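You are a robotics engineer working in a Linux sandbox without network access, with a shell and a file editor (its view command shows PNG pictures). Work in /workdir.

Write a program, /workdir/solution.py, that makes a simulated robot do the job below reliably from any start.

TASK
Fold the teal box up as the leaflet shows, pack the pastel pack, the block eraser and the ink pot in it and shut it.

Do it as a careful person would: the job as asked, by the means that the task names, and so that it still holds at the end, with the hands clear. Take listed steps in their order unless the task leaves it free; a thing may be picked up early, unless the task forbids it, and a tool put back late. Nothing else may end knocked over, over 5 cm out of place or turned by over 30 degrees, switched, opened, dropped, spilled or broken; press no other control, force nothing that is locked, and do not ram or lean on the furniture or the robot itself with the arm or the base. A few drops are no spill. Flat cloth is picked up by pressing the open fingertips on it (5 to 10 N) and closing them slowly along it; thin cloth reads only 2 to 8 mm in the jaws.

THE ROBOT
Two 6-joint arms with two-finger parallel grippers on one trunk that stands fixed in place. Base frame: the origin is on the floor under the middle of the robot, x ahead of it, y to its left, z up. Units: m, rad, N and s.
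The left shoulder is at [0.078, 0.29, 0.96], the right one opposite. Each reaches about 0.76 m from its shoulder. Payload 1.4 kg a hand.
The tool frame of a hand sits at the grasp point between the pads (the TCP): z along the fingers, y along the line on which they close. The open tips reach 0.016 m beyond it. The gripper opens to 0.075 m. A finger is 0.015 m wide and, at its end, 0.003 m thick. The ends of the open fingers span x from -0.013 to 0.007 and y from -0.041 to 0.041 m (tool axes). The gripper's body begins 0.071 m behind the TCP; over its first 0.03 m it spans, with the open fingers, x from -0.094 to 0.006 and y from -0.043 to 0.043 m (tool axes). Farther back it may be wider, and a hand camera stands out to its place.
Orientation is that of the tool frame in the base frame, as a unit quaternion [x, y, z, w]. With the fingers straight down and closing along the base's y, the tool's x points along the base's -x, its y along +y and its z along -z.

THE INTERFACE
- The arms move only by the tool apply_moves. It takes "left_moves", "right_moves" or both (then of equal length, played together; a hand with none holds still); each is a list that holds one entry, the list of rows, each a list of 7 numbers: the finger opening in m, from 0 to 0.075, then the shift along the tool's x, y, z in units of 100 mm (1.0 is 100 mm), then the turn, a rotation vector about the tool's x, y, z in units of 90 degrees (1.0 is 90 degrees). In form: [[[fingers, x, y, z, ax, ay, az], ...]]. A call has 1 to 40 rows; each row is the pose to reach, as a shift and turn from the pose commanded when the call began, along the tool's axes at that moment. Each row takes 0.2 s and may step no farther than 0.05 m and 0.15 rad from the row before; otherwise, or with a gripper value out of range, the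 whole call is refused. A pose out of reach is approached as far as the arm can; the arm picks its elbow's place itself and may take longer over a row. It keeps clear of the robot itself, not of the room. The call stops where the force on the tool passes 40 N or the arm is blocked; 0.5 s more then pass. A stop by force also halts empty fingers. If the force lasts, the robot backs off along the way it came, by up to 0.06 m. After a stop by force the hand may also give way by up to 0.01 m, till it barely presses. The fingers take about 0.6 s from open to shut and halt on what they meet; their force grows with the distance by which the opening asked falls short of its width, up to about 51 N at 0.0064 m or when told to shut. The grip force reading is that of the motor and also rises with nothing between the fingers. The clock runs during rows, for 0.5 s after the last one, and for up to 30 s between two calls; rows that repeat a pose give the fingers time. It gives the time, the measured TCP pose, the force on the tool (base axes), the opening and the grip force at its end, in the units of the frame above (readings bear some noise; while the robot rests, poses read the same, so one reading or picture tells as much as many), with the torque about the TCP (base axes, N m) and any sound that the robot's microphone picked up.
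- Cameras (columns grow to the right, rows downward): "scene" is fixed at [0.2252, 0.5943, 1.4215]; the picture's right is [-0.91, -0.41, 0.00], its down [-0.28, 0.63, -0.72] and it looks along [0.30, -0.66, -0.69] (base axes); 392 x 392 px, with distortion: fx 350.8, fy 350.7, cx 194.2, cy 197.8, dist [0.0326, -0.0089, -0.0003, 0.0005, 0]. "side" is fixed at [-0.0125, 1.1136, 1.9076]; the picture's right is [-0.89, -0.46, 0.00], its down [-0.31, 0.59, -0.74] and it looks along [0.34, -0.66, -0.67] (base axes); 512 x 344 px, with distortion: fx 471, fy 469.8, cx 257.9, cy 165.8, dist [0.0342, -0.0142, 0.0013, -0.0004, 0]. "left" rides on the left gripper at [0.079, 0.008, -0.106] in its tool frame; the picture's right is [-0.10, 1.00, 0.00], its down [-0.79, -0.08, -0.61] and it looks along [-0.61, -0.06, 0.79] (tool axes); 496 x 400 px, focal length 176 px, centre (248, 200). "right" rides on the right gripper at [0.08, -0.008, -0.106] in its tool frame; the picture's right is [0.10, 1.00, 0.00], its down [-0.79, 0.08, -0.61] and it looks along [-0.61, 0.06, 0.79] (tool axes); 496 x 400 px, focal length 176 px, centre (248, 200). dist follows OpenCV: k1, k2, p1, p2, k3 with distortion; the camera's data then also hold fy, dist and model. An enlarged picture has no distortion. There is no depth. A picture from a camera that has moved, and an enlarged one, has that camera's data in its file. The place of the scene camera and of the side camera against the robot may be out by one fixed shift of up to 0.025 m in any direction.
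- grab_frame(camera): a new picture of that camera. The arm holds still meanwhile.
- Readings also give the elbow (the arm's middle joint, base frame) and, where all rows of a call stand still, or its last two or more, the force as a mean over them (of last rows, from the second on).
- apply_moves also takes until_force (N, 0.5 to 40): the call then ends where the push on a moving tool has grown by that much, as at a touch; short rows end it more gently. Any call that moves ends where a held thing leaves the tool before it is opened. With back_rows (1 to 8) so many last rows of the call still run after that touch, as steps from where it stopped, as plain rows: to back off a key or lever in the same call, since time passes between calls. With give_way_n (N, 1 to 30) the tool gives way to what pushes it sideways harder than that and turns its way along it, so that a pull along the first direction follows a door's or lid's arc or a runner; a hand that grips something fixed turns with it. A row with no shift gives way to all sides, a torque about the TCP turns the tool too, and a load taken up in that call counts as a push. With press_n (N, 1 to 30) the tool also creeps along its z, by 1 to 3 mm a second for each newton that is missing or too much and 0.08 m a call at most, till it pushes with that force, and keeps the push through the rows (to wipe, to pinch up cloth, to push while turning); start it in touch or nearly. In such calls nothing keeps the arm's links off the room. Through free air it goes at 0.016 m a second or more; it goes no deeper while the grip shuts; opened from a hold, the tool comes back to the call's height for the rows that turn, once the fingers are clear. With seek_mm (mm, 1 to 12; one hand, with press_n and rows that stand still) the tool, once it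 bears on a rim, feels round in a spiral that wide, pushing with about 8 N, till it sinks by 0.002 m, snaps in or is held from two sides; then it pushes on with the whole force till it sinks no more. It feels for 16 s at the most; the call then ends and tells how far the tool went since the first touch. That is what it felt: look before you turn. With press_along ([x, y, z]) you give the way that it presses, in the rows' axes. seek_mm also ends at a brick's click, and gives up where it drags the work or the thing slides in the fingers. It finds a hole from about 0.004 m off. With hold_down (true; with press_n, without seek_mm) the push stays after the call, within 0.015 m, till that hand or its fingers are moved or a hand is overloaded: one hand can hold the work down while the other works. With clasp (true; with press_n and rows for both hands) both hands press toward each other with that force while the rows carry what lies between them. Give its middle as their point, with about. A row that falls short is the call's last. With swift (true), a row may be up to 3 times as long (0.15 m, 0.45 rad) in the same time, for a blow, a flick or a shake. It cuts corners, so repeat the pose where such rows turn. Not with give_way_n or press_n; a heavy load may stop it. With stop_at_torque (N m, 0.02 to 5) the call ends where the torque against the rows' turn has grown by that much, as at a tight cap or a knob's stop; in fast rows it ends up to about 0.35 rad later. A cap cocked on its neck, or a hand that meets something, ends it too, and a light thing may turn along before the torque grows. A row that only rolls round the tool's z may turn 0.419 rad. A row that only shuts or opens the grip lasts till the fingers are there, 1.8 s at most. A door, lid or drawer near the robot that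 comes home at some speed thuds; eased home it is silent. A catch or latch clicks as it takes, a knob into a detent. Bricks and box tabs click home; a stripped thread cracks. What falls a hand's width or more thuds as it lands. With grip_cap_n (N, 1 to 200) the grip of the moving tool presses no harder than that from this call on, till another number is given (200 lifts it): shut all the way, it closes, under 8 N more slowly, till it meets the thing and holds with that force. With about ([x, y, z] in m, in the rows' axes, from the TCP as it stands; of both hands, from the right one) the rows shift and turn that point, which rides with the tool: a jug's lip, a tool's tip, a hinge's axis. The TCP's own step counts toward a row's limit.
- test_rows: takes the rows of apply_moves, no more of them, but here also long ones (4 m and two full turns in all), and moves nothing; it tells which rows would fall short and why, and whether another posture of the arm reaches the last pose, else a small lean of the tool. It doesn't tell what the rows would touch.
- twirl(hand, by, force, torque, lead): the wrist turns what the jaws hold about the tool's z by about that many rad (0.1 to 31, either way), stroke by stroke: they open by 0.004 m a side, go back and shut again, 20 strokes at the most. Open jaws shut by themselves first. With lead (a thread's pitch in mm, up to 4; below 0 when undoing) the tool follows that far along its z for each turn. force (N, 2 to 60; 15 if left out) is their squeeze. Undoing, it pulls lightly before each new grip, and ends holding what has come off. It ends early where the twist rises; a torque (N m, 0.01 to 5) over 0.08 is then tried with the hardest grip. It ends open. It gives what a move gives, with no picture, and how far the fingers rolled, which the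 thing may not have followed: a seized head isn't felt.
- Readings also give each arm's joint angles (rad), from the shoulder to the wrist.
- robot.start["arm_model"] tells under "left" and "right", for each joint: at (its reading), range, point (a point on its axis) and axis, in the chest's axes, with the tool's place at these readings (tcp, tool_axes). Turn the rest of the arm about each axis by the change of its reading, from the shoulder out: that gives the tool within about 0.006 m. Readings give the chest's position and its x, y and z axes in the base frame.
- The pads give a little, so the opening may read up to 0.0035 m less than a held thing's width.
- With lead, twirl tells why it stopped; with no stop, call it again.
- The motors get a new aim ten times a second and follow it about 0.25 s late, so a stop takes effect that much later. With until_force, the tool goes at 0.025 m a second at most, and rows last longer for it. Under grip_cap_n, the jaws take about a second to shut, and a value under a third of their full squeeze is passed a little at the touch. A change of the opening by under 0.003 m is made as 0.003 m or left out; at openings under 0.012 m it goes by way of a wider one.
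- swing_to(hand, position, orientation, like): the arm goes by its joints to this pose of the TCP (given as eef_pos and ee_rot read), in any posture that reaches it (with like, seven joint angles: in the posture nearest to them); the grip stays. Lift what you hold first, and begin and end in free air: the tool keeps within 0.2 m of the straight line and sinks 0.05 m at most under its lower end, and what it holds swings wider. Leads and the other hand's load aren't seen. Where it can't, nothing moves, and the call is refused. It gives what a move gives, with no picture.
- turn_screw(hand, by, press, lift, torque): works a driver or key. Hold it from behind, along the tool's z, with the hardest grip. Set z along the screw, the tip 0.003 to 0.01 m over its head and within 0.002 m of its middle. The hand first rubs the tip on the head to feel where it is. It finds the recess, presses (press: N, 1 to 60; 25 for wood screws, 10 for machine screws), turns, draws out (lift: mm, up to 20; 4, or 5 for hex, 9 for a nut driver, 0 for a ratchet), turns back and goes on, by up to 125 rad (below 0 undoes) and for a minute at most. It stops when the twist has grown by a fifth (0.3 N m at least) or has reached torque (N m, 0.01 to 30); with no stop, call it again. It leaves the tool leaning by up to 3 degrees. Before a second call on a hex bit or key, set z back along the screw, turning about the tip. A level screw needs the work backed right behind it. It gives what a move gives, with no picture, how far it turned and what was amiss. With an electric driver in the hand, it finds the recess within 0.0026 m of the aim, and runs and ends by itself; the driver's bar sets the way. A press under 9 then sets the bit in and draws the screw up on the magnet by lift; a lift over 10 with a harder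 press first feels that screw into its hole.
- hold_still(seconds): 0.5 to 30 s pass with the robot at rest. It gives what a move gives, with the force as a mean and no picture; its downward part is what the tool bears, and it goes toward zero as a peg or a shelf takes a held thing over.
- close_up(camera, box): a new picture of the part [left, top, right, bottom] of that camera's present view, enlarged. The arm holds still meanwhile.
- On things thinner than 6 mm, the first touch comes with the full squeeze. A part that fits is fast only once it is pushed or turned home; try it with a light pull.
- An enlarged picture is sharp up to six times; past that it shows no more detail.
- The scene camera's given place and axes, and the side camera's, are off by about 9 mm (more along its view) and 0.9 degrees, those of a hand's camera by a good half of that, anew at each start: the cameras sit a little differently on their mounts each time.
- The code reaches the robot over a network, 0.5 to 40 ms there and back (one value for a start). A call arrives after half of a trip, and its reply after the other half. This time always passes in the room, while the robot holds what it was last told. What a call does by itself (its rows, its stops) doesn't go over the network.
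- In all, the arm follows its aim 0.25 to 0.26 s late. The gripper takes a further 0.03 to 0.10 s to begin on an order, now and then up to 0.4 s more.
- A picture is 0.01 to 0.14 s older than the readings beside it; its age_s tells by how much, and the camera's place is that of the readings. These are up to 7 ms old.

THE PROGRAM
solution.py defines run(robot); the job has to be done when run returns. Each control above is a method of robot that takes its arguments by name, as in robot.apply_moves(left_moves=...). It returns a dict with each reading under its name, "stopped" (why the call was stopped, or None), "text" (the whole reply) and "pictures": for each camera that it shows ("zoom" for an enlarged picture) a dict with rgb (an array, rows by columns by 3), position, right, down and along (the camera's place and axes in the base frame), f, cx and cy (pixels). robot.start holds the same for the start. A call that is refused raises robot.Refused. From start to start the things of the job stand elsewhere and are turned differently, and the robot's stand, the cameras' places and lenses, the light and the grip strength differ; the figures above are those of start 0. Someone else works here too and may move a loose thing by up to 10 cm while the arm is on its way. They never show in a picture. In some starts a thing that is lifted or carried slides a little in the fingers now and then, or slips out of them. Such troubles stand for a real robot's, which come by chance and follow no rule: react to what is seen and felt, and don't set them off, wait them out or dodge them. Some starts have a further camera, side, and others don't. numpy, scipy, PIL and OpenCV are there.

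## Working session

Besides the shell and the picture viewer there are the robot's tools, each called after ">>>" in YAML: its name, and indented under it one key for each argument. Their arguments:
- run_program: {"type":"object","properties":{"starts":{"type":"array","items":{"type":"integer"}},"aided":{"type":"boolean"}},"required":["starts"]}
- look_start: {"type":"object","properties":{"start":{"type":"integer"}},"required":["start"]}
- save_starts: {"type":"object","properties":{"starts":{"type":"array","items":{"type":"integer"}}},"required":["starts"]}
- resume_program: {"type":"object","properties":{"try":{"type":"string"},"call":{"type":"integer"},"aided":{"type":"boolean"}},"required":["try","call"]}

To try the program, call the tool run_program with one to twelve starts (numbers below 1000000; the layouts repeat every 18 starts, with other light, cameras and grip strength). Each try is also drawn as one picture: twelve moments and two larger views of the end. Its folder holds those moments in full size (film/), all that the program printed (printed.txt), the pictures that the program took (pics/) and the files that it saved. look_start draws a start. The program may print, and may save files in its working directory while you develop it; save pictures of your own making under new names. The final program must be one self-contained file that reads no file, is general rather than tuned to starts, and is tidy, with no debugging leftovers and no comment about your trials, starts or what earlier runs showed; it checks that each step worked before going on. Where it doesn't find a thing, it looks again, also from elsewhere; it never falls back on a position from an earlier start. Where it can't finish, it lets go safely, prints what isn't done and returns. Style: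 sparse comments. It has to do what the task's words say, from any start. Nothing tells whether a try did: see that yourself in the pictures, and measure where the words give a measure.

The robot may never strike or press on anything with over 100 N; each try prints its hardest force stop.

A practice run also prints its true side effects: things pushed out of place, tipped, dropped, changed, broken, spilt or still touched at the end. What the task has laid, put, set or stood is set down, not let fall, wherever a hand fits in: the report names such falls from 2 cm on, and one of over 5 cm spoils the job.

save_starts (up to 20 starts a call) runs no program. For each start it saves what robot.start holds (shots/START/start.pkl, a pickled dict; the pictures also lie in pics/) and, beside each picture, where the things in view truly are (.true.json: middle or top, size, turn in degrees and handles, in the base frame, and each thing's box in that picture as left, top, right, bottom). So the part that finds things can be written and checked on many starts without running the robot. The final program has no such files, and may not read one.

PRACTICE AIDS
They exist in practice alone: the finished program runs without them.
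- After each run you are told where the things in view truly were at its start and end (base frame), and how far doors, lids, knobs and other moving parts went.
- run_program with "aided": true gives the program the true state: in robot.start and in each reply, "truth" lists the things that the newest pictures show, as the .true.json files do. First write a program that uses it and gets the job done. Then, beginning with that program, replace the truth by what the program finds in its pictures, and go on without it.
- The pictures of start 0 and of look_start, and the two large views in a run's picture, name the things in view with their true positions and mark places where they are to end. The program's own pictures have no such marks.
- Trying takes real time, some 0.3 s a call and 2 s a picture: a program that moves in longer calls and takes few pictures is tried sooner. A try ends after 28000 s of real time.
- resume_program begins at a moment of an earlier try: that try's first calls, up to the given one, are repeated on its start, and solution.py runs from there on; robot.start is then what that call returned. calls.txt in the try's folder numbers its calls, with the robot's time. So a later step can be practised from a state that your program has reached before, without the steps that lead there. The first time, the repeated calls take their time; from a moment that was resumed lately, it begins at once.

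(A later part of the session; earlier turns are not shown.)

```bash
cd /workdir && cat src/a_math.py src/b_model.py
```

```text
"""Folds the teal mailer box, packs three things in it and shuts it.

Most places are given in the box's frame: origin under the middle of its floor,
U toward the lid, V to the left, UP upward. Lengths are in m, angles in degrees.
"""
import itertools
import re
from functools import partial

import cv2
import numpy as np
from scipy.ndimage import map_coordinates
from scipy.optimize import minimize
from scipy.spatial import KDTree
from scipy.spatial.transform import Rotation

U, V, UP = np.eye(3)
ZERO = np.zeros(3)
DOWN = np.diag([-1.0, 1.0, -1.0])


class Trouble(Exception):
    """A step can't go on as planned."""


def vec(*values):
    return np.array(values, float)


def norm(x):
    return np.linalg.norm(x, axis=-1)


def turn(axis, degrees):
    (x, y, z), t = axis, np.radians(degrees)
    k = np.array([[0, -z, y], [z, 0, -x], [-y, x, 0]])
    return np.eye(3) + np.sin(t) * k + (1 - np.cos(t)) * k @ k


def rotvec(R):
    return Rotation.from_matrix(R).as_rotvec()


def slerp(A, B, t):
    return A @ Rotation.from_rotvec(rotvec(A.T @ B) * t).as_matrix()


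def frame(R, p):
    T = np.eye(4)
    T[:3, :3], T[:3, 3] = R, p
    return T


def apply(T, points):
    return points @ T[:3, :3].T + T[:3, 3]


def lattice(*axes):
    return np.array(list(itertools.product(*axes)), float)


def bearing(x, y):
    return np.degrees(np.arctan2(y, x))


def wrap(degrees, period=360):
    return (degrees + period / 2) % period - period / 2


# ---------------------------------------------------------------- the blank

HALF = 0.0015
SIDES = {1: 'left ', -1: 'right '}
WOOD = vec(0.2, 0.31)
SLOT = np.array([(-60, 37.5), (-55.3, 37.5), (-55.3, 74.5), (-60, 74.5)]) / 1e3


def cut_pattern():
    """Each panel's parent, hinge (point and axis) and outline on the flat blank, in mm."""
    panels = {}
    for name, parent, u0, v0, u1, v1 in [
            ('floor', None, -64, 101.5, 64, 101.5), ('front', 'floor', -64, 102.5, -107.3, 102.5),
            ('top', 'front', -107.3, 98.5, -113.7, 98.5), ('inner', 'top', -113.7, 98, -153.8, 98),
            ('back', 'floor', 64, 101.5, 107.3, 101.5), ('lid', 'back', 107.3, 97, 225, 97),
            ('flap', 'lid', 225, 91, 257, 80.5)]:
        panels[name] = parent, (u0, 0), -np.sign(u0) * V, [(u0, v0), (u1, v1), (u1, -v1), (u0, -v0)]
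    for s, n in SIDES.items():
        for name, parent, (u, v), axis, outline in [
                ('side', 'floor', (0, 101.5), s * U, [(-60.5, 101.5), (-60.5, 145), (60.5, 145), (60.5, 101.5)]),
                ('front ear', n + 'side', (-60.5, 124), V,
                 [(-60.5, 105), (-115, 105), (-115, 133), (-95, 143), (-60.5, 143)]),
                ('back ear', n + 'side', (60.5, 124), -V,
                 [(60.5, 105), (60.5, 143), (90, 143), (108.5, 133), (108.5, 105)]),
                ('tab', 'inner', (-153.8, 56), V, [(-153.8, 39), (-156.8, 41), (-156.8, 72), (-153.8, 74)]),
                ('wing', 'lid', (170, 97), s * U,
                 [(110.7, 97), (114, 105.5), (121, 114.3), (133, 123.7), (149, 131.5), (201, 131.5), (215, 97)])]:
            panels[n + name] = parent, (u, s * v), axis, [(a, s * b) for a, b in outline]
    return panels


def inside(points, polygon):
    edge = np.roll(polygon, -1, 0) - polygon
    normal = np.c_[-edge[:, 1], edge[:, 0]]
    return (points @ normal.T >= (normal * polygon).sum(1)).all(-1)


def anticlockwise(polygon):
    (x, y), (nx, ny) = polygon.T, np.roll(polygon, -1, 0).T
    return polygon if (x * ny - y * nx).sum() > 0 else polygon[::-1]


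class Blank:
    """The jointed model of the box and the edges of it that a camera sees."""

    def __init__(self):
        panels = cut_pattern()
        self.names = list(panels)
        self.parent = {k: p[0] for k, p in panels.items()}
        self.pivot = {k: vec(*p[1], 0) / 1e3 for k, p in panels.items()}
        self.axis = {k: p[2] for k, p in panels.items()}
        self.polygon = {k: anticlockwise(np.array(p[3]) / 1e3) for k, p in panels.items()}
        slots = [('floor', anticlockwise(SLOT * [1, s])[::-1]) for s in SIDES]
        samples = []
        for name, polygon in list(self.polygon.items()) + slots:
            joined = [self.polygon[k] for k in self.names if self.parent[k] == name or self.parent[name] == k]
            for a, b in zip(polygon, np.roll(polygon, -1, 0)):
                count, along = max(1, int(norm(b - a) / 0.004)), (b - a) / norm(b - a)
                for p in a + np.outer((np.arange(count) + 0.5) / count, b - a):
                    crease = any(inside(p + 2e-4 * vec(along[1], -along[0]), other) for other in joined)
                    samples += [[*p, 0, *along, 0, self.names.index(name), face] for face in ([0] if crease else SIDES)]
        samples = np.array(samples)
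        self.point, self.along = samples[:, :3], samples[:, 3:6]
        self.owner, self.face = samples[:, 6].astype(int), samples[:, 7]

    def frames(self, angles):
        out = {'floor': frame(np.eye(3), HALF * UP)}
        for name in self.names[1:]:
            R, pivot = turn(self.axis[name], angles.get(name, 0)), self.pivot[name]
            out[name] = out[self.parent[name]] @ frame(R, pivot - R @ pivot)
        return out

    def stack(self, angles):
        return np.array(list(self.frames(angles).values()))

    def branch(self, names):
        """Which panels move with these hinges."""
        moved = set(names)
        for name in self.names:
            if self.parent[name] in moved:
                moved.add(name)
        return np.array([name in moved for name in self.names])

    def cloud(self, angles):
        T = self.stack(angles)[self.owner]
        return np.einsum('nij,nj->ni', T[:, :3, :3], self.point) + T[:, :3, 3]

    def surface(self, angles):
        grid = lattice(np.arange(-0.15, 0.26, 0.0202), np.arange(-0.14, 0.145, 0.02), [0])
        return np.vstack([apply(T, grid[inside(grid[:, :2], self.polygon[k])]) for k, T in self.frames(angles).items()])

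    def depth(self, frames, rays, skip):
        depth = np.full(len(rays), np.inf)
        for i, (T, polygon) in enumerate(zip(frames, self.polygon.values())):
            R, t = T[:3, :3], T[:3, 3]
            normal = R[:, 2] * -np.sign(R[:, 2] @ t)
            k = (t @ normal + HALF) / np.minimum(rays @ normal, -1e-9)
            hit = inside((rays * k[:, None] - t) @ R[:, :2], polygon) & (k > 0) & (skip != i)
            depth[hit] = np.minimum(depth[hit], k[hit])
        return depth

    def outline(self, T, angles, focal):
        """Where teal ends in a view: panel, place on it, place before the camera, outward direction."""
        frames = T @ self.stack(angles)
        R = frames[self.owner, :3, :3]
        P = np.einsum('nij,nj->ni', R, self.point) + frames[self.owner, :3, 3]
        along, normal = np.einsum('nij,nj->ni', R, self.along), R[:, :, 2]
        out, distance = np.cross(along, normal), norm(P)
        ray, pixel = P / distance[:, None], distance[:, None] / focal
        facing, cut = -(normal * ray).sum(1), self.face != 0
        own = np.where(cut, facing * self.face, abs(facing)) > 0.08
        bare = cut & (-(out * ray).sum(1) * 2 * HALF > 0.7 * pixel[:, 0])
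        normal = normal * self.face[:, None]
        across = np.cross(along, ray)
        across *= (np.sign((across * np.where(bare[:, None], -normal, out)).sum(1)) / (norm(across) + 1e-9))[:, None]
        shift = HALF * np.where(cut[:, None], normal, across)
        P = P + shift
        inner, outer = ((self.depth(frames, P + k * pixel * across, self.owner) - 1) * distance for k in (-1.5, 2))
        bare &= outer > 0.002
        keep = np.where(own, (inner > -0.001) & (bare | np.isinf(outer)), bare & (inner > 0.002) & np.isfinite(inner))
        keep &= P[:, 2] > 0.02
        for F in frames:
            if abs(F[:3, 2] @ F[:3, 3]) < 0.012:
                keep &= bare & np.isfinite(self.depth(frames, P - 4 * pixel * across, -1)) | (
                    abs((P - F[:3, 3]) @ F[:3, 2]) > 0.004)
        local = self.point[keep] + np.einsum('nji,nj->ni', R[keep], shift[keep])
        return self.owner[keep], local, P[keep], across[keep]


class View:
    """A picture with its lens."""

    def __init__(self, picture):
        self.rgb, self.focal = picture['rgb'], picture['f']
        self.centre = vec(picture['cx'], picture['cy']) - 0.5
        self.scale = vec(self.focal, picture.get('fy', self.focal))
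        self.bend = picture.get('dist', [0, 0])
        axes = np.array([picture['right'], picture['down'], picture['along']]).T
        self.pose = frame(Rotation.from_matrix(axes).as_matrix(), picture['position'])
        self.smooth = cv2.GaussianBlur(self.rgb.astype('f4'), (0, 0), 0.6)
        self.grey = self.smooth.mean(2)
        self.tint = self.smooth[..., 1:].mean(2) - self.smooth[..., 0]
        self.teal = self.tint / (self.grey + 20)
        card = self.teal > 0.3
        level, hue = np.median([self.grey[card], self.teal[card]], 1) if card.sum() > 50 else (100, 0.5)
        self.teal += 0.5 * (0.5 - hue)
        dull = (abs(self.teal) < 0.17) | (self.grey < 0.36 * level) & (self.teal < 0.3)
        chroma = -np.diff(np.log(self.smooth + 12))
        table = (abs(chroma - WOOD) < 0.13).all(2) & (self.grey > 60)
        usual, light = (np.median(chroma[table], 0), np.median(self.grey[table])) if table.sum() > 500 else (WOOD, 140)
        a, b = (chroma - usual).transpose(2, 0, 1)
        wood = (abs(a) < 0.07) & (abs(b) < 0.13) & (self.grey > 45)
        self.colour = dict(wood=wood, dark=(dull | (self.grey < 0.62 * light)) & (self.teal < 0.3),
                           yellow=(a < 0.13) & (a > -0.3) & (b > 0.27), pink=(a > 0.05) & (b < -0.33),
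                           red=(a > 0.55) & (abs(b + 0.15) < 0.2) & (self.smooth[..., 0] > 60))
        hiding = (dull & (self.grey < D.bright * light) | self.colour['yellow'] | self.colour['pink']).astype('u1')
        self.blocked = cv2.dilate(cv2.morphologyEx(hiding, cv2.MORPH_OPEN, np.ones((5, 5))), np.ones((5, 5))) > 0

    def pixel(self, P):
        x = P[..., :2] / np.maximum(P[..., 2:], 1e-3)
        r2 = np.minimum((x * x).sum(-1, keepdims=True), 1)
        return x * (1 + self.bend[0] * r2 + self.bend[1] * r2 * r2) * self.scale + self.centre

    def edges(self, P, across, reach):
        """Seeks the nearest end of teal across each point, within reach pixels."""
        at = self.pixel(P)
        way = self.pixel(P + 1e-4 * across) - at
        way /= norm(way)[:, None] + 1e-12
        size = np.array(self.teal.shape[::-1])
        col, row = np.clip(np.round(at).astype(int), 0, size - 1).T
        usable = (at > 3).all(1) & (at < size - 4).all(1) & ~self.blocked[row, col]
        steps = np.arange(-reach - 2, reach + 2.1, 0.5)
        lines = (at[:, None] + steps[None, :, None] * way[:, None]).transpose(2, 0, 1)[::-1]
        teal, tint = (map_coordinates(a, lines, order=1, mode='nearest') for a in (self.teal, self.tint))
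        drop = tint[:, 3:-5] - tint[:, 5:-3]
        good = (teal[:, :-8] > 0.25) & (teal[:, 1:-7] - teal[:, 7:-1] > 0.25)
        good &= map_coordinates(self.blocked, lines[:, :, 4:-4], order=0, mode='nearest') == 0
        good[:, 1:-1] &= (drop[:, 1:-1] >= drop[:, :-2]) & (drop[:, 1:-1] > drop[:, 2:])
        good[:, [0, -1]] = False
        i, j = np.arange(len(at)), np.argmin(np.where(good, abs(steps[4:-4]), 1e3), 1).clip(1, drop.shape[1] - 2)
        a, b, c = drop[i, j - 1], drop[i, j], drop[i, j + 1]
        off = steps[4:-4][j] + 0.25 * np.clip((c - a) / np.maximum(2 * b - a - c, 1e-6), -1, 1)
        return at, way, off, usable, usable & good[i, j]

    def fingertip(self, guess, reach=22, zoom=4):
        grey = cv2.GaussianBlur(self.rgb.astype('f4').max(2), (0, 0), 0.5)
        patch = cv2.getRectSubPix(grey, (2 * reach, 2 * reach), tuple(map(float, guess)))
        patch = cv2.resize(patch, None, fx=zoom, fy=zoom, interpolation=cv2.INTER_CUBIC)
        band = reach * zoom // 2
        dark, light = np.percentile(patch[-band:], 12), np.median(patch[:band])
        count, label = cv2.connectedComponents((patch < dark + min(0.5 * (light - dark), 45)).astype('u1'))
        rooted = np.bincount(label[-1], minlength=count)
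        rooted[0] = 0
        rows, cols = np.nonzero(label == rooted.argmax())
        if light < 1.35 * dark + 10 or rooted.max() == 0 or rows.min() < 2:
            return None
        end = rows < rows.min() + 0.16 * band
        return guess + vec(cols[end].mean() + 0.5, rows.min()) / zoom - reach


class Thing:
    """A block to be packed, known by its size and by the colour of itself or of its cap."""

    def __init__(self, name, size, colour, slot, cap=None):
        self.name, self.size, self.colour, self.slot = name, vec(*size), colour, vec(*slot, 2 * HALF)
        self.body = self.mark = self.size * lattice((-0.5, 0.5), (-0.5, 0.5), (0, 1))
        if cap:
            radius, low = cap
            self.mark = np.array([turn(UP, a) @ vec(radius, 0, z) for a in range(0, 360, 30) for z in (low, size[2])])
            self.body = np.minimum(self.body, vec(1, 1, low))
        self.pose, self.packed = None, False

    def seek(self, view, T, level):
        """How well, and in what pose, the thing explains a blot of its colour. T leads from the base to the camera."""
        mask = cv2.morphologyEx(view.colour[self.colour].astype('u1'), cv2.MORPH_CLOSE, np.ones((5, 5)))
        back, best = np.linalg.inv(T), (0, None)
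        for contour in cv2.findContours(mask, cv2.RETR_EXTERNAL, cv2.CHAIN_APPROX_NONE)[0]:
            hull = cv2.convexHull(contour)
            ray = back[:3, :3] @ np.r_[(contour.mean((0, 1)) - view.centre) / view.scale, 1]
            start = back[:3, 3] + ray * (level + self.mark[:, 2].mean() - back[2, 3]) / min(ray[2], -0.05)
            if cv2.contourArea(hull) > 8 and ray[2] < -0.1 and 0.1 < start[0] < 0.85 and abs(start[1]) < 0.5:
                best = max(best, self.explain(view, T, hull, vec(*start[:2], level)), key=lambda fit: fit[0])
        return best

    def explain(self, view, T, hull, start):
        def pose(x):
            return frame(turn(UP, 4 * x[2]), start + vec(x[0], x[1], 0) / 1e3)

        def outline(points, x):
            return cv2.convexHull(view.pixel(apply(T @ pose(x), points)).astype('f4'))[:, 0]

        def cover(polygon, grown=0):
            edge = np.roll(polygon, -1, 0) - polygon
            normal = np.c_[-edge[:, 1], edge[:, 0]] / (norm(edge)[:, None] + 1e-9)
            return np.clip((grid @ normal.T - (normal * polygon).sum(1)).min(1) + 0.5 + grown, 0, 1)

        def cost(x):
            return -sum(cover(outline(points, x)) @ votes for points, votes in parts)

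        if not 0.25 < cv2.contourArea(hull) / cv2.contourArea(outline(self.mark, ZERO)) < 2:
            return 0, None
        shown = view.pixel(apply(T, start + 0.75 * self.size[1] * lattice((-1, 1), (-1, 1), (0, 0.6))))
        low, high = np.clip([shown.min(0), shown.max(0)], 0, view.grey.shape[::-1]).astype(int)
        grid = lattice(*map(range, low, high)).astype(int)
        own, dark = cover(hull[:, 0], 0.8), view.colour['dark'][grid[:, 1], grid[:, 0]]
        parts = [(self.mark, np.maximum(2 * own - 1, 0.7 * dark - 1))]
        if self.body is not self.mark:
            parts.append((self.body, np.maximum(own, dark) - 0.5))
        guess = min((vec(0, 0, a / 4) for a in range(0, 180, 10)), key=cost)
        x = minimize(cost, guess, method='Nelder-Mead',
                     options=dict(initial_simplex=guess + 3 * np.eye(4, 3), xatol=0.1, fatol=0.1)).x
        mark, body = cover(outline(self.mark, x)), cover(outline(self.body, x))
        return mark @ own / (np.maximum(mark, own).sum() + 1) * (body @ np.maximum(own, dark)) / (body.sum() + 1), pose(x)
```

```bash
cd /workdir && cat src/c_arm.py src/d_cell.py
```

```text
# ---------------------------------------------------------------- the arms

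JOINTS = [0, 1, 3, 4, 5, 6]
STIFFNESS = vec(80, 80, 80, 10, 10, 10)
FRICTION = vec(3.5, 20, 11, 14, 12, 10) / 1e3
JOLT = vec(8, 12, 18, 25, 25, 20) / 1e3
STRETCHED = 0.38
TIP = 0.016
# No part of a hand may be sent both nearer and lower than this.
TRUNK = vec(0.165, 0.86)
HULL = np.r_[lattice((-94, 6), (-50, 50), (-71, -110)), lattice((-80, -8), (-36, 36), (-160, -220)),
             lattice((60, 100), (-22, 22), (-92, -130)), lattice((-96, 6), (-38, 38), [-46])] / 1e3
BALLS = np.array([(x, y, -90, 30) for x in (-70, -20) for y in (-28, 28)] + [
    (-45, 0, -185, 42), (-45, 0, -50, 25), (-15, 0, -45, 22), (-10, 0, -10, 16), (35, 0, -120, 18), (80, 0, -108, 26)]) / 1e3
EASE = dict(push=ZERO, bias=np.zeros(6))


def backed(pose, depth=0.035):
    p, R = pose
    return p - depth * R[:, 2], R


def raised(pose, height):
    return pose[0] + height * UP, pose[1]


def trail(poses, **options):
    return [dict(p=p, R=R, **options) for p, R in poses]


def spare(points, pose, gap):
    """How far a hand, with its fingertips at this pose, keeps from some points."""
    x, y, z = ((points - pose[0]) @ pose[1]).T
    fingers = z, x - 0.007, (1.3 * z - x - 0.005) / 1.64, -x - 0.097, abs(y) - gap / 2 - 0.003 + 0.28 * z.clip(-0.09)
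    body, camera = (z + 0.087, abs(x + 0.044) - 0.053, abs(y) - 0.07), (z + 0.1, abs(x - 0.05) - 0.05, abs(y) - 0.025)
    return min(np.max(part, 0).min() for part in (fingers, body, camera))


class Chain:
    """One arm's kinematics."""

    def __init__(self, model, chest):
        self.rest, self.limits, self.point, self.axis = (
            np.array(model[key])[JOINTS] for key in ('at', 'range', 'point', 'axis'))
        self.point += chest
        self.limits[2, 0] = STRETCHED
        self.axis /= norm(self.axis)[:, None]
        self.tcp = np.array(model['tcp']) + chest
        self.tool = Rotation.from_matrix(np.array(model['tool_axes']).T).as_matrix()

    def joints(self, q):
        """The TCP's place and axes, and each joint's."""
        R, t, points, axes = np.eye(3), ZERO, [], []
        for point, axis, angle in zip(self.point, self.axis, np.degrees(q - self.rest)):
            points.append(R @ point + t)
            axes.append(R @ axis)
            R = R @ turn(axis, angle)
            t = points[-1] - R @ point
        return R @ self.tcp + t, R @ self.tool, np.array(points), np.array(axes)

    def forward(self, q):
        """The TCP's place, axes and Jacobian."""
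        p, R, points, axes = self.joints(q)
        return p, R, np.c_[np.cross(axes, p - points), axes].T

    def balls(self, q):
        """Centres and radii of balls that cover the forearm and the hand."""
        p, R, points, axes = self.joints(q)
        motor = points[4] + 0.045 * axes[4] * np.sign(axes[4] @ (points[4] - points[3]))
        arm = np.r_[np.linspace(points[2], points[3], 6), points[4:], [motor]]
        return np.r_[arm, p + BALLS[:, :3] @ R.T], np.r_[np.full(len(arm), 0.042), BALLS[:, 3]]

    def inverse(self, p, R, q, margin):
        weight = vec(1, 1, 1, 0.2, 0.2, 0.2)
        for _ in range(25):
            at, axes, J = self.forward(q)
            miss = np.r_[p - at, rotvec(R @ axes.T)] * weight
            if norm(miss) < 2e-5:
                break
            J = J * weight[:, None]
            step = J.T @ np.linalg.solve(J @ J.T + 1e-4 * np.eye(6), miss)
            q, before = np.clip(q + step * min(1, 0.6 / abs(step).max()), *(self.limits + [margin, -margin]).T), q
            if abs(q - before).max() < 1e-5:
                break
        return q if norm(miss) < 1e-3 else None


class Hand:
    """One arm. Its soft joints are led by the load and the friction they have to overcome."""

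    def __init__(self, cell, name, start):
        self.cell, self.name, self.side = cell, name, 1 if name == 'left' else -1
        self.chain = Chain(start['arm_model'][name], np.array(start['chest position']))
        self.read(start)
        self.finger, self.gap, self.grip, self.adrift = 0, self.opening, None, True
        self.resume()
        self.mount = np.linalg.inv(self.sent) @ View(start['pictures'][name]).pose
        self.looked_from = np.zeros(9)

    def read(self, reply):
        R = Rotation.from_quat(reply[self.name + '_ee_rot']).as_matrix()
        self.tool = frame(R, reply[self.name + '_eef_pos'])
        self.q = np.array(reply[self.name + '_joint angles'])[JOINTS]
        exact = self.chain.inverse(self.tool[:3, 3], R, self.q, -0.1)
        self.q = self.q if exact is None else exact
        self.opening = reply[self.name + '_opening']

    def resume(self):
        """Starts afresh from where the hand is."""
        self.sent, self.told, self.aim = self.tool, self.q, self.q
        self.way, self.bias, self.push = np.zeros(6), np.zeros(6), ZERO

    def point(self, gap):
        """The working point: between the fingertips, or the inner face of one."""
        return vec(0, self.finger * gap / 2, TIP)

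    def place(self, q, gap):
        p, R, J = self.chain.forward(q + self.cell.offset(self))
        T = np.linalg.inv(self.cell.box())
        lever = R @ self.point(gap)
        J = np.r_[T[:3, :3] @ (J[:3] + np.cross(J[3:].T, lever).T), T[:3, :3] @ J[3:]]
        return apply(T, p + lever), T[:3, :3] @ R, J

    @property
    def at(self):
        return self.place(self.q, self.opening)[0]

    @property
    def goal(self):
        return self.place(self.aim, self.gap)[:2]

    def solve(self, p, R, gap=0, near=None, margin=0.04):
        box, offset = self.cell.box(), self.cell.offset(self)
        p, R = apply(box, p - R @ self.point(gap)), box[:3, :3] @ R
        if near is None:
            near = self.chain.rest.copy()
            near[5] = 0
            here, axes, J = self.chain.forward(near)
            shoulder = self.chain.point[0]
            swing = bearing(*(p - shoulder)[:2]) - bearing(*(here - shoulder)[:2])
            near[0] += np.radians(swing) * J[5, 0]
            near[5] = np.radians(wrap(bearing(*R[:2, 1]) - bearing(*axes[:2, 1]) - swing)) * J[5, 5]
        q = self.chain.inverse(p, R, near + offset, margin)
        return None if q is None else q - offset

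    def command(self, gap, bias, push):
        """The joint angles and the opening to ask for, so that the hand gets to its aim and pushes there."""
        q = self.aim + self.way * FRICTION + bias + push @ self.place(self.aim, gap)[2][:3] / STIFFNESS
        p, R, J = self.chain.forward(q)
        lack = TRUNK - (p + HULL @ R.T)[:, ::2]
        if (lack > 0).all(1).any():
            x, z = lack[(lack > 0).all(1)].max(0)
            q = q + np.linalg.solve(J, np.r_[x * U if x < z else z * UP, ZERO])
        return np.r_[np.clip(q, *(self.chain.limits + [0.02, -0.02]).T), gap if self.grip is None else self.grip]

    def rows_for(self, stop):
        p, R = self.goal
        to, axes = self.place(stop['q'], self.gap)[:2] if 'q' in stop else (stop.get('p', p), stop.get('R', R))
        return int(np.ceil(max(stop.get('rows', 1), norm(to - p) / stop.get('pace', 0.04),
                               norm(rotvec(R.T @ axes)) / 0.135, abs(stop.get('gap', self.gap) - self.gap) / 0.026,
                               norm(stop.get('push', self.push) - self.push) / 4)))

    def expand(self, stop, count):
        """Joint commands that lead to a stop: p and R or q, gap, grip, bias and push."""
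        (p, R), first, commands = self.goal, self.aim, []
        self.grip = stop.get('grip', self.grip)
        for t in np.arange(1, count + 1) / count:
            gap, bias, push = (old + t * (stop.get(key, old) - old)
                               for key, old in (('gap', self.gap), ('bias', self.bias), ('push', self.push)))
            if 'q' in stop:
                q = first + t * (stop['q'] - first)
            else:
                q = self.solve(p + t * (stop.get('p', p) - p), slerp(R, stop.get('R', R), t), gap, self.aim)
            if q is None:
                raise Trouble(f'the {self.name} hand does not reach')
            self.way, self.aim = np.clip(self.way + (q - self.aim) / 0.003, -1, 1), q
            commands.append(self.command(gap, bias, push))
        self.gap, self.bias, self.push = gap, bias, push
        return commands

    def strides(self, commands):
        """How many rows each command needs."""
        poses = [self.chain.forward(c[:6]) for c in [self.told] + commands]
        return [int(max(norm(b[0] - a[0]) / 0.048, norm(rotvec(a[1].T @ b[1])) / 0.144)) + 1
                for a, b in zip(poses, poses[1:])]

    def rows(self, commands):
        back, rows = np.linalg.inv(self.sent), []
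        for command in commands:
            p, R, _ = self.chain.forward(command[:6])
            self.sent, self.told = frame(R, p), command[:6]
            T = back @ self.sent
            rows.append([float(np.clip(command[6], 0, 0.075)), *(T[:3, 3] * 10).tolist(),
                         *(rotvec(T[:3, :3]) * 2 / np.pi).tolist()])
        return [rows]

    def go(self, *stops, **options):
        return self.cell.play({self: stops}, **options)

    def reaches(self, poses, gap=0, margin=0.1):
        """Whether the hand can come down to the first pose and go on through the others."""
        q = None
        for i, (p, R) in enumerate(poses):
            q = self.solve(p, R, gap, q, margin)
            if q is None or not self.clear(q) or self.apart(q) < 0.008 or i == 0 and self.above(p, R, gap, q, margin)[1] is None:
                return False
        return True

    def hull(self, q):
        p, R, _ = self.chain.forward(q + self.cell.offset(self))
        return p + HULL @ R.T

    def clear(self, q):
        """Whether the hand's body keeps off the table and the robot's trunk."""
        p, R, _ = self.chain.forward(q)
        beyond = (p + HULL @ R.T)[:, ::2] - TRUNK
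        return self.hull(q)[:, 2].min() > self.cell.state[2] + 0.015 and beyond.max(1).min() > 0.007

    def apart(self, q):
        """The room left between this arm, at these joint angles, and the other."""
        other = self.cell.hands[-self.side]
        (a, r), (b, s) = (hand.chain.balls(at + self.cell.offset(hand)) for hand, at in ((self, q), (other, other.aim)))
        return (norm(a[:, None] - b) - r[:, None] - s).min()

    def above(self, p, R, gap, near, margin=0.04):
        """The lowest way out of a pose that clears the box."""
        rise = max(0, self.cell.height() + 0.03 - p[2])
        home = apply(np.linalg.inv(self.cell.box()), self.chain.point[0]) - p
        for share in 0, 0.3, 0.6, 1:
            up = p + rise * (UP + share * home * [1, 1, 0] / norm(home[:2]))
            q = self.solve(up, R, gap, near, margin)
            if q is not None:
                break
        return up, q

    def release(self, gap):
        """Stops that take the load off, and only then open the fingers."""
        return [EASE, dict(rows=2)] * int(norm(self.push) > 3) + [dict(EASE, gap=gap, grip=None, rows=3)]

    def toward(self, end, step):
        """Stops that lead straight toward a place, as far as the arm reaches."""
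        (p, R), q = self.goal, self.aim
        for to in np.linspace(p, end, int(norm(end - p) / step) + 2)[1:]:
            q = self.solve(to, R, self.gap, q)
            if q is None:
                return
            yield dict(q=q)

    def leave(self):
        """Stops that let go and lift the hand clear."""
        stops = [EASE] if self.grip is None else self.release(max(self.opening + 0.01, 0.02))
        return [*stops, *self.toward(self.above(*self.goal, self.gap, self.aim, 0.06)[0], 0.035)]

    def route(self, p, R, gap, finger=0):
        self.finger = finger
        q = self.solve(p, R, gap)
        q = None if q is None else self.above(p, R, gap, q)[1]
        if q is None:
            raise Trouble(f'the {self.name} hand does not reach')
        return self.leave() + [dict(q=q, gap=gap), dict(p=p, R=R, pace=0.03)]

    def overhead(self, x, y):
        """The joint angles for a place high over the table, in the base frame."""
        back = np.linalg.inv(self.cell.box())
        poses = (self.solve(apply(back, vec(x, y, 0.98)), back[:3, :3] @ turn(V, -pitch) @ DOWN) for pitch in range(0, 60, 10))
        return next(q for q in poses if q is not None)

    def parked(self):
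        return self.overhead(0.28, self.side * 0.4)

    def park(self):
        if norm(self.aim - self.parked()) > 0.3:
            self.go(*self.leave(), dict(q=self.parked()))
        if self.adrift:
            self.cell.anchor(self, self.parked())

    def settle(self, within=0.003):
        """Works the hand onto its goal in free air."""
        for _ in range(3):
            p, _, J = self.place(self.aim, self.opening)
            miss = self.aim - self.q
            log('  settle', self.name[0], '%.1f' % (norm(self.at - p) * 1e3), mm(miss), ints(self.way)) if D.verbose else 0  #D
            if norm(self.at - p) < within and abs(miss).max() < 0.04:
                return
            off = abs(miss) * np.maximum(norm(J[:3].T), 0.05) > within / 3
            self.bias = self.bias + 0.6 * miss * (off & (miss * self.way > 0))
            self.way = np.where(off, np.sign(miss), self.way)
            self.go(dict(q=self.aim))

    def catch_up(self, free=None, gain=0.8):
        """Leans harder on the joints that trail; along the direction free, the goal gives way instead."""
        if free is not None:
            p, R = self.goal
            q = self.solve(p + free * ((self.at - p) @ free), R, self.gap, self.aim)
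            self.aim = self.aim if q is None else q
        return np.clip(self.bias + gain * (self.aim - self.q), -2.5 * JOLT, 2.5 * JOLT)

    def feel(self):
        """The push that the working point exerts, from how far the joints are held back."""
        J = self.place(self.q, self.opening)[2]
        strain = (self.told - self.q - self.way * FRICTION) / JOLT
        return np.linalg.lstsq((J[:3] / STIFFNESS / JOLT).T, strain, rcond=None)[0]


# ---------------------------------------------------------------- the work cell

LASTING = np.radians(vec(1.5, 2.5, 2.5, 3, 3, 3))
LOCAL = np.radians(vec(0.3, 0.5, 0.6, 1, 0.8, 0.8))
MAP_CORNER, MAP_STEP, MAP_SIZE = vec(0.1, -0.45), 0.005, (160, 210)


class Cell:
    """Both arms and the box, with a running estimate of the box's place and of the arms' reading errors."""

    def __init__(self, robot):
        self.robot, self.blank = robot, Blank()
        self.angles, self.leeway, self.unsure, self.deepest = {}, {}, {}, {}
        self.clicks = self.setbacks = self.attempt = 0
        # State: box x, y, z, yaw; then each arm's lasting and local joint errors.
        self.state = np.r_[0.4, 0.1, 0.74, 0, np.zeros(24)]
        self.doubt = np.diag(np.r_[0.05, 0.05, 0.005, 0.1, LASTING, LOCAL, LASTING, LOCAL] ** 2)
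        self.hands = {s: Hand(self, name.strip(), robot.start) for s, name in SIDES.items()}
        self.things = [Thing('pastel pack', (0.045, 0.075, 0.017), 'yellow', (0, -0.046)),
                       Thing('block eraser', (0.028, 0.05, 0.016), 'pink', (0.03, 0.026)),
                       Thing('ink pot', (0.032, 0.032, 0.031), 'red', (-0.017, 0.054), cap=(0.0105, 0.0185))]

    def call(self, control, **arguments):
        reply = getattr(self.robot, control)(**arguments)
        for hand in self.hands.values():
            if hand.name + '_eef_pos' in reply:
                hand.read(reply)
        self.clicks += ''.join(re.findall('heard:.*', reply['text'])).count('click')
        note(self, control, reply)  #D
        return reply

    def box(self, state=None):
        state = self.state if state is None else state
        return frame(turn(UP, np.degrees(state[3])), state[:3])

    def errors(self, hand):
        first = 4 if hand.side > 0 else 16
        return np.arange(first, first + 6), np.arange(first + 6, first + 12)

    def offset(self, hand):
        return self.state[np.array(self.errors(hand))].sum(0)

    def unsettle(self, distance, degrees):
        """The box may have moved by about this much."""
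        self.doubt[[0, 1, 3], [0, 1, 3]] += vec(distance, distance, np.radians(degrees)) ** 2

    def anchor(self, hand, q):
        """Swings a hand to these joint angles, which also makes the commanded pose known."""
        p, R, _ = hand.chain.forward(q)
        self.call('swing_to', hand=hand.name, position=p.tolist(),
                  orientation=Rotation.from_matrix(R).as_quat().tolist(), like=np.insert(q, 2, 0).tolist())
        hand.resume()
        hand.sent, hand.told, hand.adrift = frame(R, p), q, False

    def height(self):
        return max(self.blank.cloud(self.angles)[:, 2].max(), 0.06)

    def play(self, ways, **options):
        """Leads the hands through their stops, together."""
        before = {hand: dict(vars(hand)) for hand in ways}
        commands = {hand: [] for hand in ways}
        try:
            for stops in itertools.zip_longest(*ways.values(), fillvalue={}):
                count = max(hand.rows_for(stop) for hand, stop in zip(ways, stops))
                for hand, stop in zip(ways, stops):
                    commands[hand] += hand.expand(stop, count)
        except Trouble:
            for hand in ways:
                vars(hand).update(before[hand])
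            raise
        while any(commands.values()):
            splits = np.max([hand.strides(c) for hand, c in commands.items()], 0)
            for hand, c in commands.items():
                commands[hand] = [np.r_[(a + (b - a) * (i + 1) / n)[:6], b[6]]
                                  for a, b, n in zip([np.r_[hand.told, 0]] + c, c, splits) for i in range(n)]
            moves = {hand.name + '_moves': hand.rows(c[:40]) for hand, c in commands.items()}
            reply, options = self.call('apply_moves', **moves, **options), {}
            slip = re.search(r'stopped in row (\d+).*held thing left', reply['text'])
            commands = {hand: c[int(slip[1]) - 1 if slip else 40:] for hand, c in commands.items()}
            if slip:
                # Card that plays between loose fingers stops the call, and both arms then lose their lead.
                count = max(map(len, commands.values()))
                for hand in self.hands.values():
                    hand.sent, hand.told, hand.adrift = hand.tool, hand.q, True
                    commands.setdefault(hand, [hand.command(hand.gap, hand.bias, hand.push)] * count)
            elif reply['stopped'] or 'out of reach' in reply['text']:
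                for hand in self.hands.values():
                    hand.resume()
                    hand.adrift = True
                raise Trouble('a move was cut short')

    def picture(self, camera):
        return View(self.call('grab_frame', camera=camera)['pictures'][camera])

    def camera(self, hand, x=None):
        """From the box's frame to the hand camera's; x holds a box place and joint errors."""
        x = np.r_[self.state[:4], self.offset(hand)] if x is None else x
        p, R, _ = hand.chain.forward(hand.q + x[4:10])
        return np.linalg.inv(frame(R, p) @ hand.mount) @ self.box(x)

    def calibrate(self, hand, view):
        """Shifts the camera's mount so that the open fingertips lie where they show."""
        tips = np.array([[0.006, s * 0.0396, TIP] for s in SIDES])

        def shown(shift):
            return view.pixel(apply(np.linalg.inv(hand.mount), tips - shift)).ravel()

        seen, shift = [view.fingertip(guess) for guess in shown(ZERO).reshape(2, 2)], ZERO
        if any(tip is None for tip in seen):
            return False
        for _ in range(3):
            J = np.array([shown(shift + d) - shown(shift) for d in np.eye(3) * 1e-4]).T / 1e-4
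            shift = shift + np.linalg.lstsq(J, np.ravel(seen) - shown(shift), rcond=None)[0]
        if norm(shift) > 0.02:
            return False
        hand.mount = frame(np.eye(3), shift) @ hand.mount
        return True

    def match(self, hand, view, x, doubt, angles, free, reaches, hidden=()):
        """Fits box place, joint errors (x) and the free hinges (name: doubt) to the edges in a view."""
        start = np.r_[self.state[:4], self.offset(hand), [angles.get(k, 0) for k in free]]
        x, skip = np.r_[x, start[10:]], self.blank.branch(hidden)
        prior = np.diag(np.r_[np.zeros(10), [d ** -2.0 for d in free.values()]])
        prior[:10, :10] = np.linalg.inv(doubt)
        probes = np.diag(np.r_[np.full(10, 1e-5), np.full(len(free), 1e-2)])

        def model(x):
            return self.camera(hand, x), {**angles, **dict(zip(free, x[10:]))}

        def misses(x):
            T, folds = model(x)
            P = np.einsum('nij,nj->ni', (T @ self.blank.stack(folds))[owner, :3], local)
            return ((view.pixel(P) - goal) * way).sum(1)

        for reach in reaches:
            owner, local, P, across = self.blank.outline(*model(x), view.focal)
            at, way, off, usable, found = view.edges(P, across, reach)
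            usable, found = usable & ~skip[owner], found & ~skip[owner]
            owner, local, way = owner[found], np.c_[local[found], np.ones(found.sum())], way[found]
            goal, blur = at[found] + off[found, None] * way, max(0.7, reach / 4)
            for _ in range(3):
                miss = misses(x)
                J = np.array([(misses(x + d) - miss) / d.sum() for d in probes]).T
                weight = 0.3 / (blur * (1 + (miss / blur) ** 2)) ** 2
                information = J.T @ (J * weight[:, None]) + prior
                x = x - np.linalg.solve(information, J.T @ (weight * miss) + prior @ (x - start))
        hits = int((abs(misses(x)) < 1.5).sum())
        return dict(x=x[:10], angles=model(x)[1], doubt=np.linalg.inv(information), free=list(free), hits=hits,
                    share=hits / max(usable.sum(), 1))

    def agreement(self, hand, view, x, angles):
        _, _, P, across = self.blank.outline(self.camera(hand, x), angles, view.focal)
        _, _, off, usable, found = view.edges(P, across, 3)
        return (found * np.exp(-(off / 2) ** 2) - 0.35 * usable).sum()

    def fit(self, hand, view, wide=False):
        """The best reading of a view, with the unsure hinges anywhere between their bounds."""
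        lasting, local = self.errors(hand)
        posture = np.r_[hand.q * [1, 1, 1, 1, 1, 0.5], hand.push / 15]
        kept = np.exp(-0.02 - norm(posture - hand.looked_from) / 0.8)
        self.state[local] *= kept
        self.doubt[local] *= kept
        self.doubt[:, local] *= kept
        self.doubt[local, local] += (1 - kept ** 2) * LOCAL ** 2
        hand.looked_from = posture
        pick = np.eye(28)[np.r_[0:4, lasting]] + np.r_[np.zeros((4, 28)), np.eye(28)[local]]
        doubt, ranges = pick @ self.doubt @ pick.T, self.unsure
        angles = {**self.angles, **{k: np.clip(self.angles.get(k, 0), *r) for k, r in ranges.items()}}
        folded = {k: d for k, d in self.leeway.items() if k not in ranges}
        best = self.match(hand, view, pick @ self.state, doubt, angles, folded, (12, 8, 5, 3), ranges)
        step, yaws = (0.025, (0, 0.12, -0.12, 0.25, -0.25)) if wide else (0.01, (0,))
        for yaw, way in itertools.product(yaws, (ZERO, U, -U, V, -V)):
            if best['share'] > 0.85 and best['hits'] > 100:
                break
            x = pick @ self.state + np.r_[step * way, yaw, np.zeros(6)]
            other = self.match(hand, view, x, doubt, angles, folded, (24, 14, 8, 5, 3), ranges)
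            best = max(best, other, key=lambda f: f['hits'])
        pairs = [(self.blank.parent[k], k) for k in ranges if self.blank.parent[k] in ranges and len(ranges) < 4]
        for names in pairs + [(k,) for k in ranges] * min(len(ranges), 2):
            scans = (np.linspace(*ranges[k], int(np.ptp(ranges[k]) / (1 + 2 * len(names))) + 2) for k in names)
            best['angles'] = max(({**best['angles'], **dict(zip(names, a))} for a in itertools.product(*scans)), key=lambda a: (
                self.agreement(hand, view, best['x'], a) - 0.04 * sum(abs(a[k] - angles[k]) for k in names)))
        if ranges:
            best = self.match(hand, view, best['x'], doubt, best['angles'],
                              {**folded, **dict.fromkeys(ranges, 8)}, (5, 3, 3))
        return dict(best, pick=pick, before=doubt)

    def accept(self, fit):
        pick, before = fit['pick'], fit['before']
        gain = self.doubt @ pick.T @ np.linalg.inv(before)
        self.state = self.state + gain @ (fit['x'] - pick @ self.state)
        self.doubt = self.doubt - gain @ (before - fit['doubt'][:10, :10]) @ gain.T
        self.doubt = (self.doubt + self.doubt.T) / 2
        self.angles, self.unsure = fit['angles'], {}
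        self.leeway.update(zip(fit['free'], np.hypot(np.diag(fit['doubt'])[10:] ** 0.5, 1.5).clip(2, 8)))

    def expect(self, name, angle, low, high):
        """A hinge is about to move; the next look reads it anew."""
        self.angles[name], self.unsure[name] = angle, (low, high)

    def look(self, hand):
        view = self.picture(hand.name)
        seen(self, hand, view)  #D
        fit = self.fit(hand, view)
        if fit['share'] < 0.7:
            doubt = self.doubt.copy()
            self.unsettle(0.03, 10)
            moved = self.fit(hand, view, wide=True)
            fit, self.doubt = (moved, self.doubt) if moved['hits'] > 1.15 * fit['hits'] else (fit, doubt)
        report(self, hand, view, fit)  #D
        if fit['hits'] < 40 or fit['share'] < 0.52:
            raise Trouble('the box is not seen where it should be')
        self.accept(fit)
        return view

    def search(self, hand, view):
        """Seeks the box all over the table."""
        T = self.camera(hand) @ np.linalg.inv(self.box())
        votes = np.pad(np.where(view.teal > 0.3, 1, -1) * ~view.blocked, 1)
        places = lattice(np.arange(0.2, 0.65, 0.015), np.arange(-0.2, 0.4, 0.015), [self.state[2]])
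        points, guesses = self.blank.surface(self.angles), []
        for yaw in range(-180, 180, 6):
            at = view.pixel(apply(T, places)[:, None] + points @ (T[:3, :3] @ turn(UP, yaw)).T)
            col, row = np.clip(at + 1.5, 0, np.array(votes.shape[::-1]) - 1).astype(int).T
            score = votes[row, col].sum(0)
            guesses.append((score.max(), *places[score.argmax(), :2], yaw))
        best, fits, before = max(guesses), [], self.state[:4].copy()
        reverse = max(g for g in guesses if abs(wrap(g[3] - best[3])) > 120)
        self.unsettle(0.05, 8)
        for x, y, yaw in (*before[:2], np.degrees(before[3])), best[1:], reverse[1:]:
            self.state[[0, 1, 3]] = x, y, np.radians(yaw)
            fits.append((self.fit(hand, view), self.state[:4].copy()))
        fit, place = max(fits, key=lambda f: f[0]['hits'])
        good = fit['hits'] > 90 and fit['share'] > 0.65
        self.state[:4] = place if good else before
        if good:
            self.accept(fit)
        report(self, hand, view, fit)  #D
        return good

    def spot(self, hand, view, thing):
        """Whether a view shows the thing; its pose is noted then, in the box's frame once it lies within."""
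        match, pose = thing.seek(view, self.camera(hand) @ np.linalg.inv(self.box()), self.state[2])
        spotted(self, hand, view, thing, match, pose)  #D
        if match < 0.48:
            return False
        held = np.linalg.inv(self.box()) @ pose
        thing.packed = (abs(apply(held, thing.body) - 0.007 * U) < (0.057, 0.096, 1)).all()
        thing.pose = held if thing.packed else pose
        return True

    def lies(self, thing):
        """Its pose in the box's frame."""
        return thing.pose if thing.packed else np.linalg.inv(self.box()) @ thing.pose

    def chart(self, views):
        """Maps the table's front edge and each place's distance from the big things round the flat blank."""
        places = lattice(*map(range, MAP_SIZE), [0]) * MAP_STEP + np.r_[MAP_CORNER, self.state[2]]
        places, wood = apply(np.linalg.inv(self.box()), places).reshape(*MAP_SIZE, 3), 0
        for hand, view in views.items():
            at = view.pixel(apply(self.camera(hand), places)).astype('f4')
            wood = wood | cv2.remap(view.colour['wood'].astype('u1'), at, None, cv2.INTER_NEAREST)
        wood = cv2.morphologyEx(wood, cv2.MORPH_OPEN, np.ones((3, 3)))
        card = np.any([inside(places[..., :2], polygon) for polygon in self.blank.polygon.values()], 0)
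        free = wood | cv2.dilate(card.astype('u1'), np.ones((5, 5)))
        lane = abs(np.arange(MAP_SIZE[1]) * MAP_STEP + MAP_CORNER[1] - 0.11) < 0.25
        starts = wood.argmax(0)[lane & wood.any(0) & (wood.argmax(0) == free.argmax(0))]
        row = int(np.mean(np.percentile(starts, (15, 70)))) if len(starts) else 30
        free[:row + 5] = 1
        taken = cv2.morphologyEx(1 - free, cv2.MORPH_OPEN, np.ones((13, 13)))
        self.distance = np.subtract(*(cv2.distanceTransform(a, cv2.DIST_L2, 5) for a in (1 - taken, taken))) * MAP_STEP
        # The table's front face passes for a strip of its top.
        self.edge = MAP_CORNER[0] + row * MAP_STEP + 0.01

    def room(self, points, tall=0, but=None):
        """How far each of these base places is from other things; from the big ones by tall less."""
        room = map_coordinates(self.distance, ((points[..., :2] - MAP_CORNER) / MAP_STEP).T, order=1).T - tall
        for thing in self.things:
            if thing.pose is not None and not thing.packed and thing is not but:
                beyond = abs(apply(np.linalg.inv(thing.pose), points)) - thing.size / 2
                room = np.minimum(room, beyond[..., :2].max(-1))
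        return room
```

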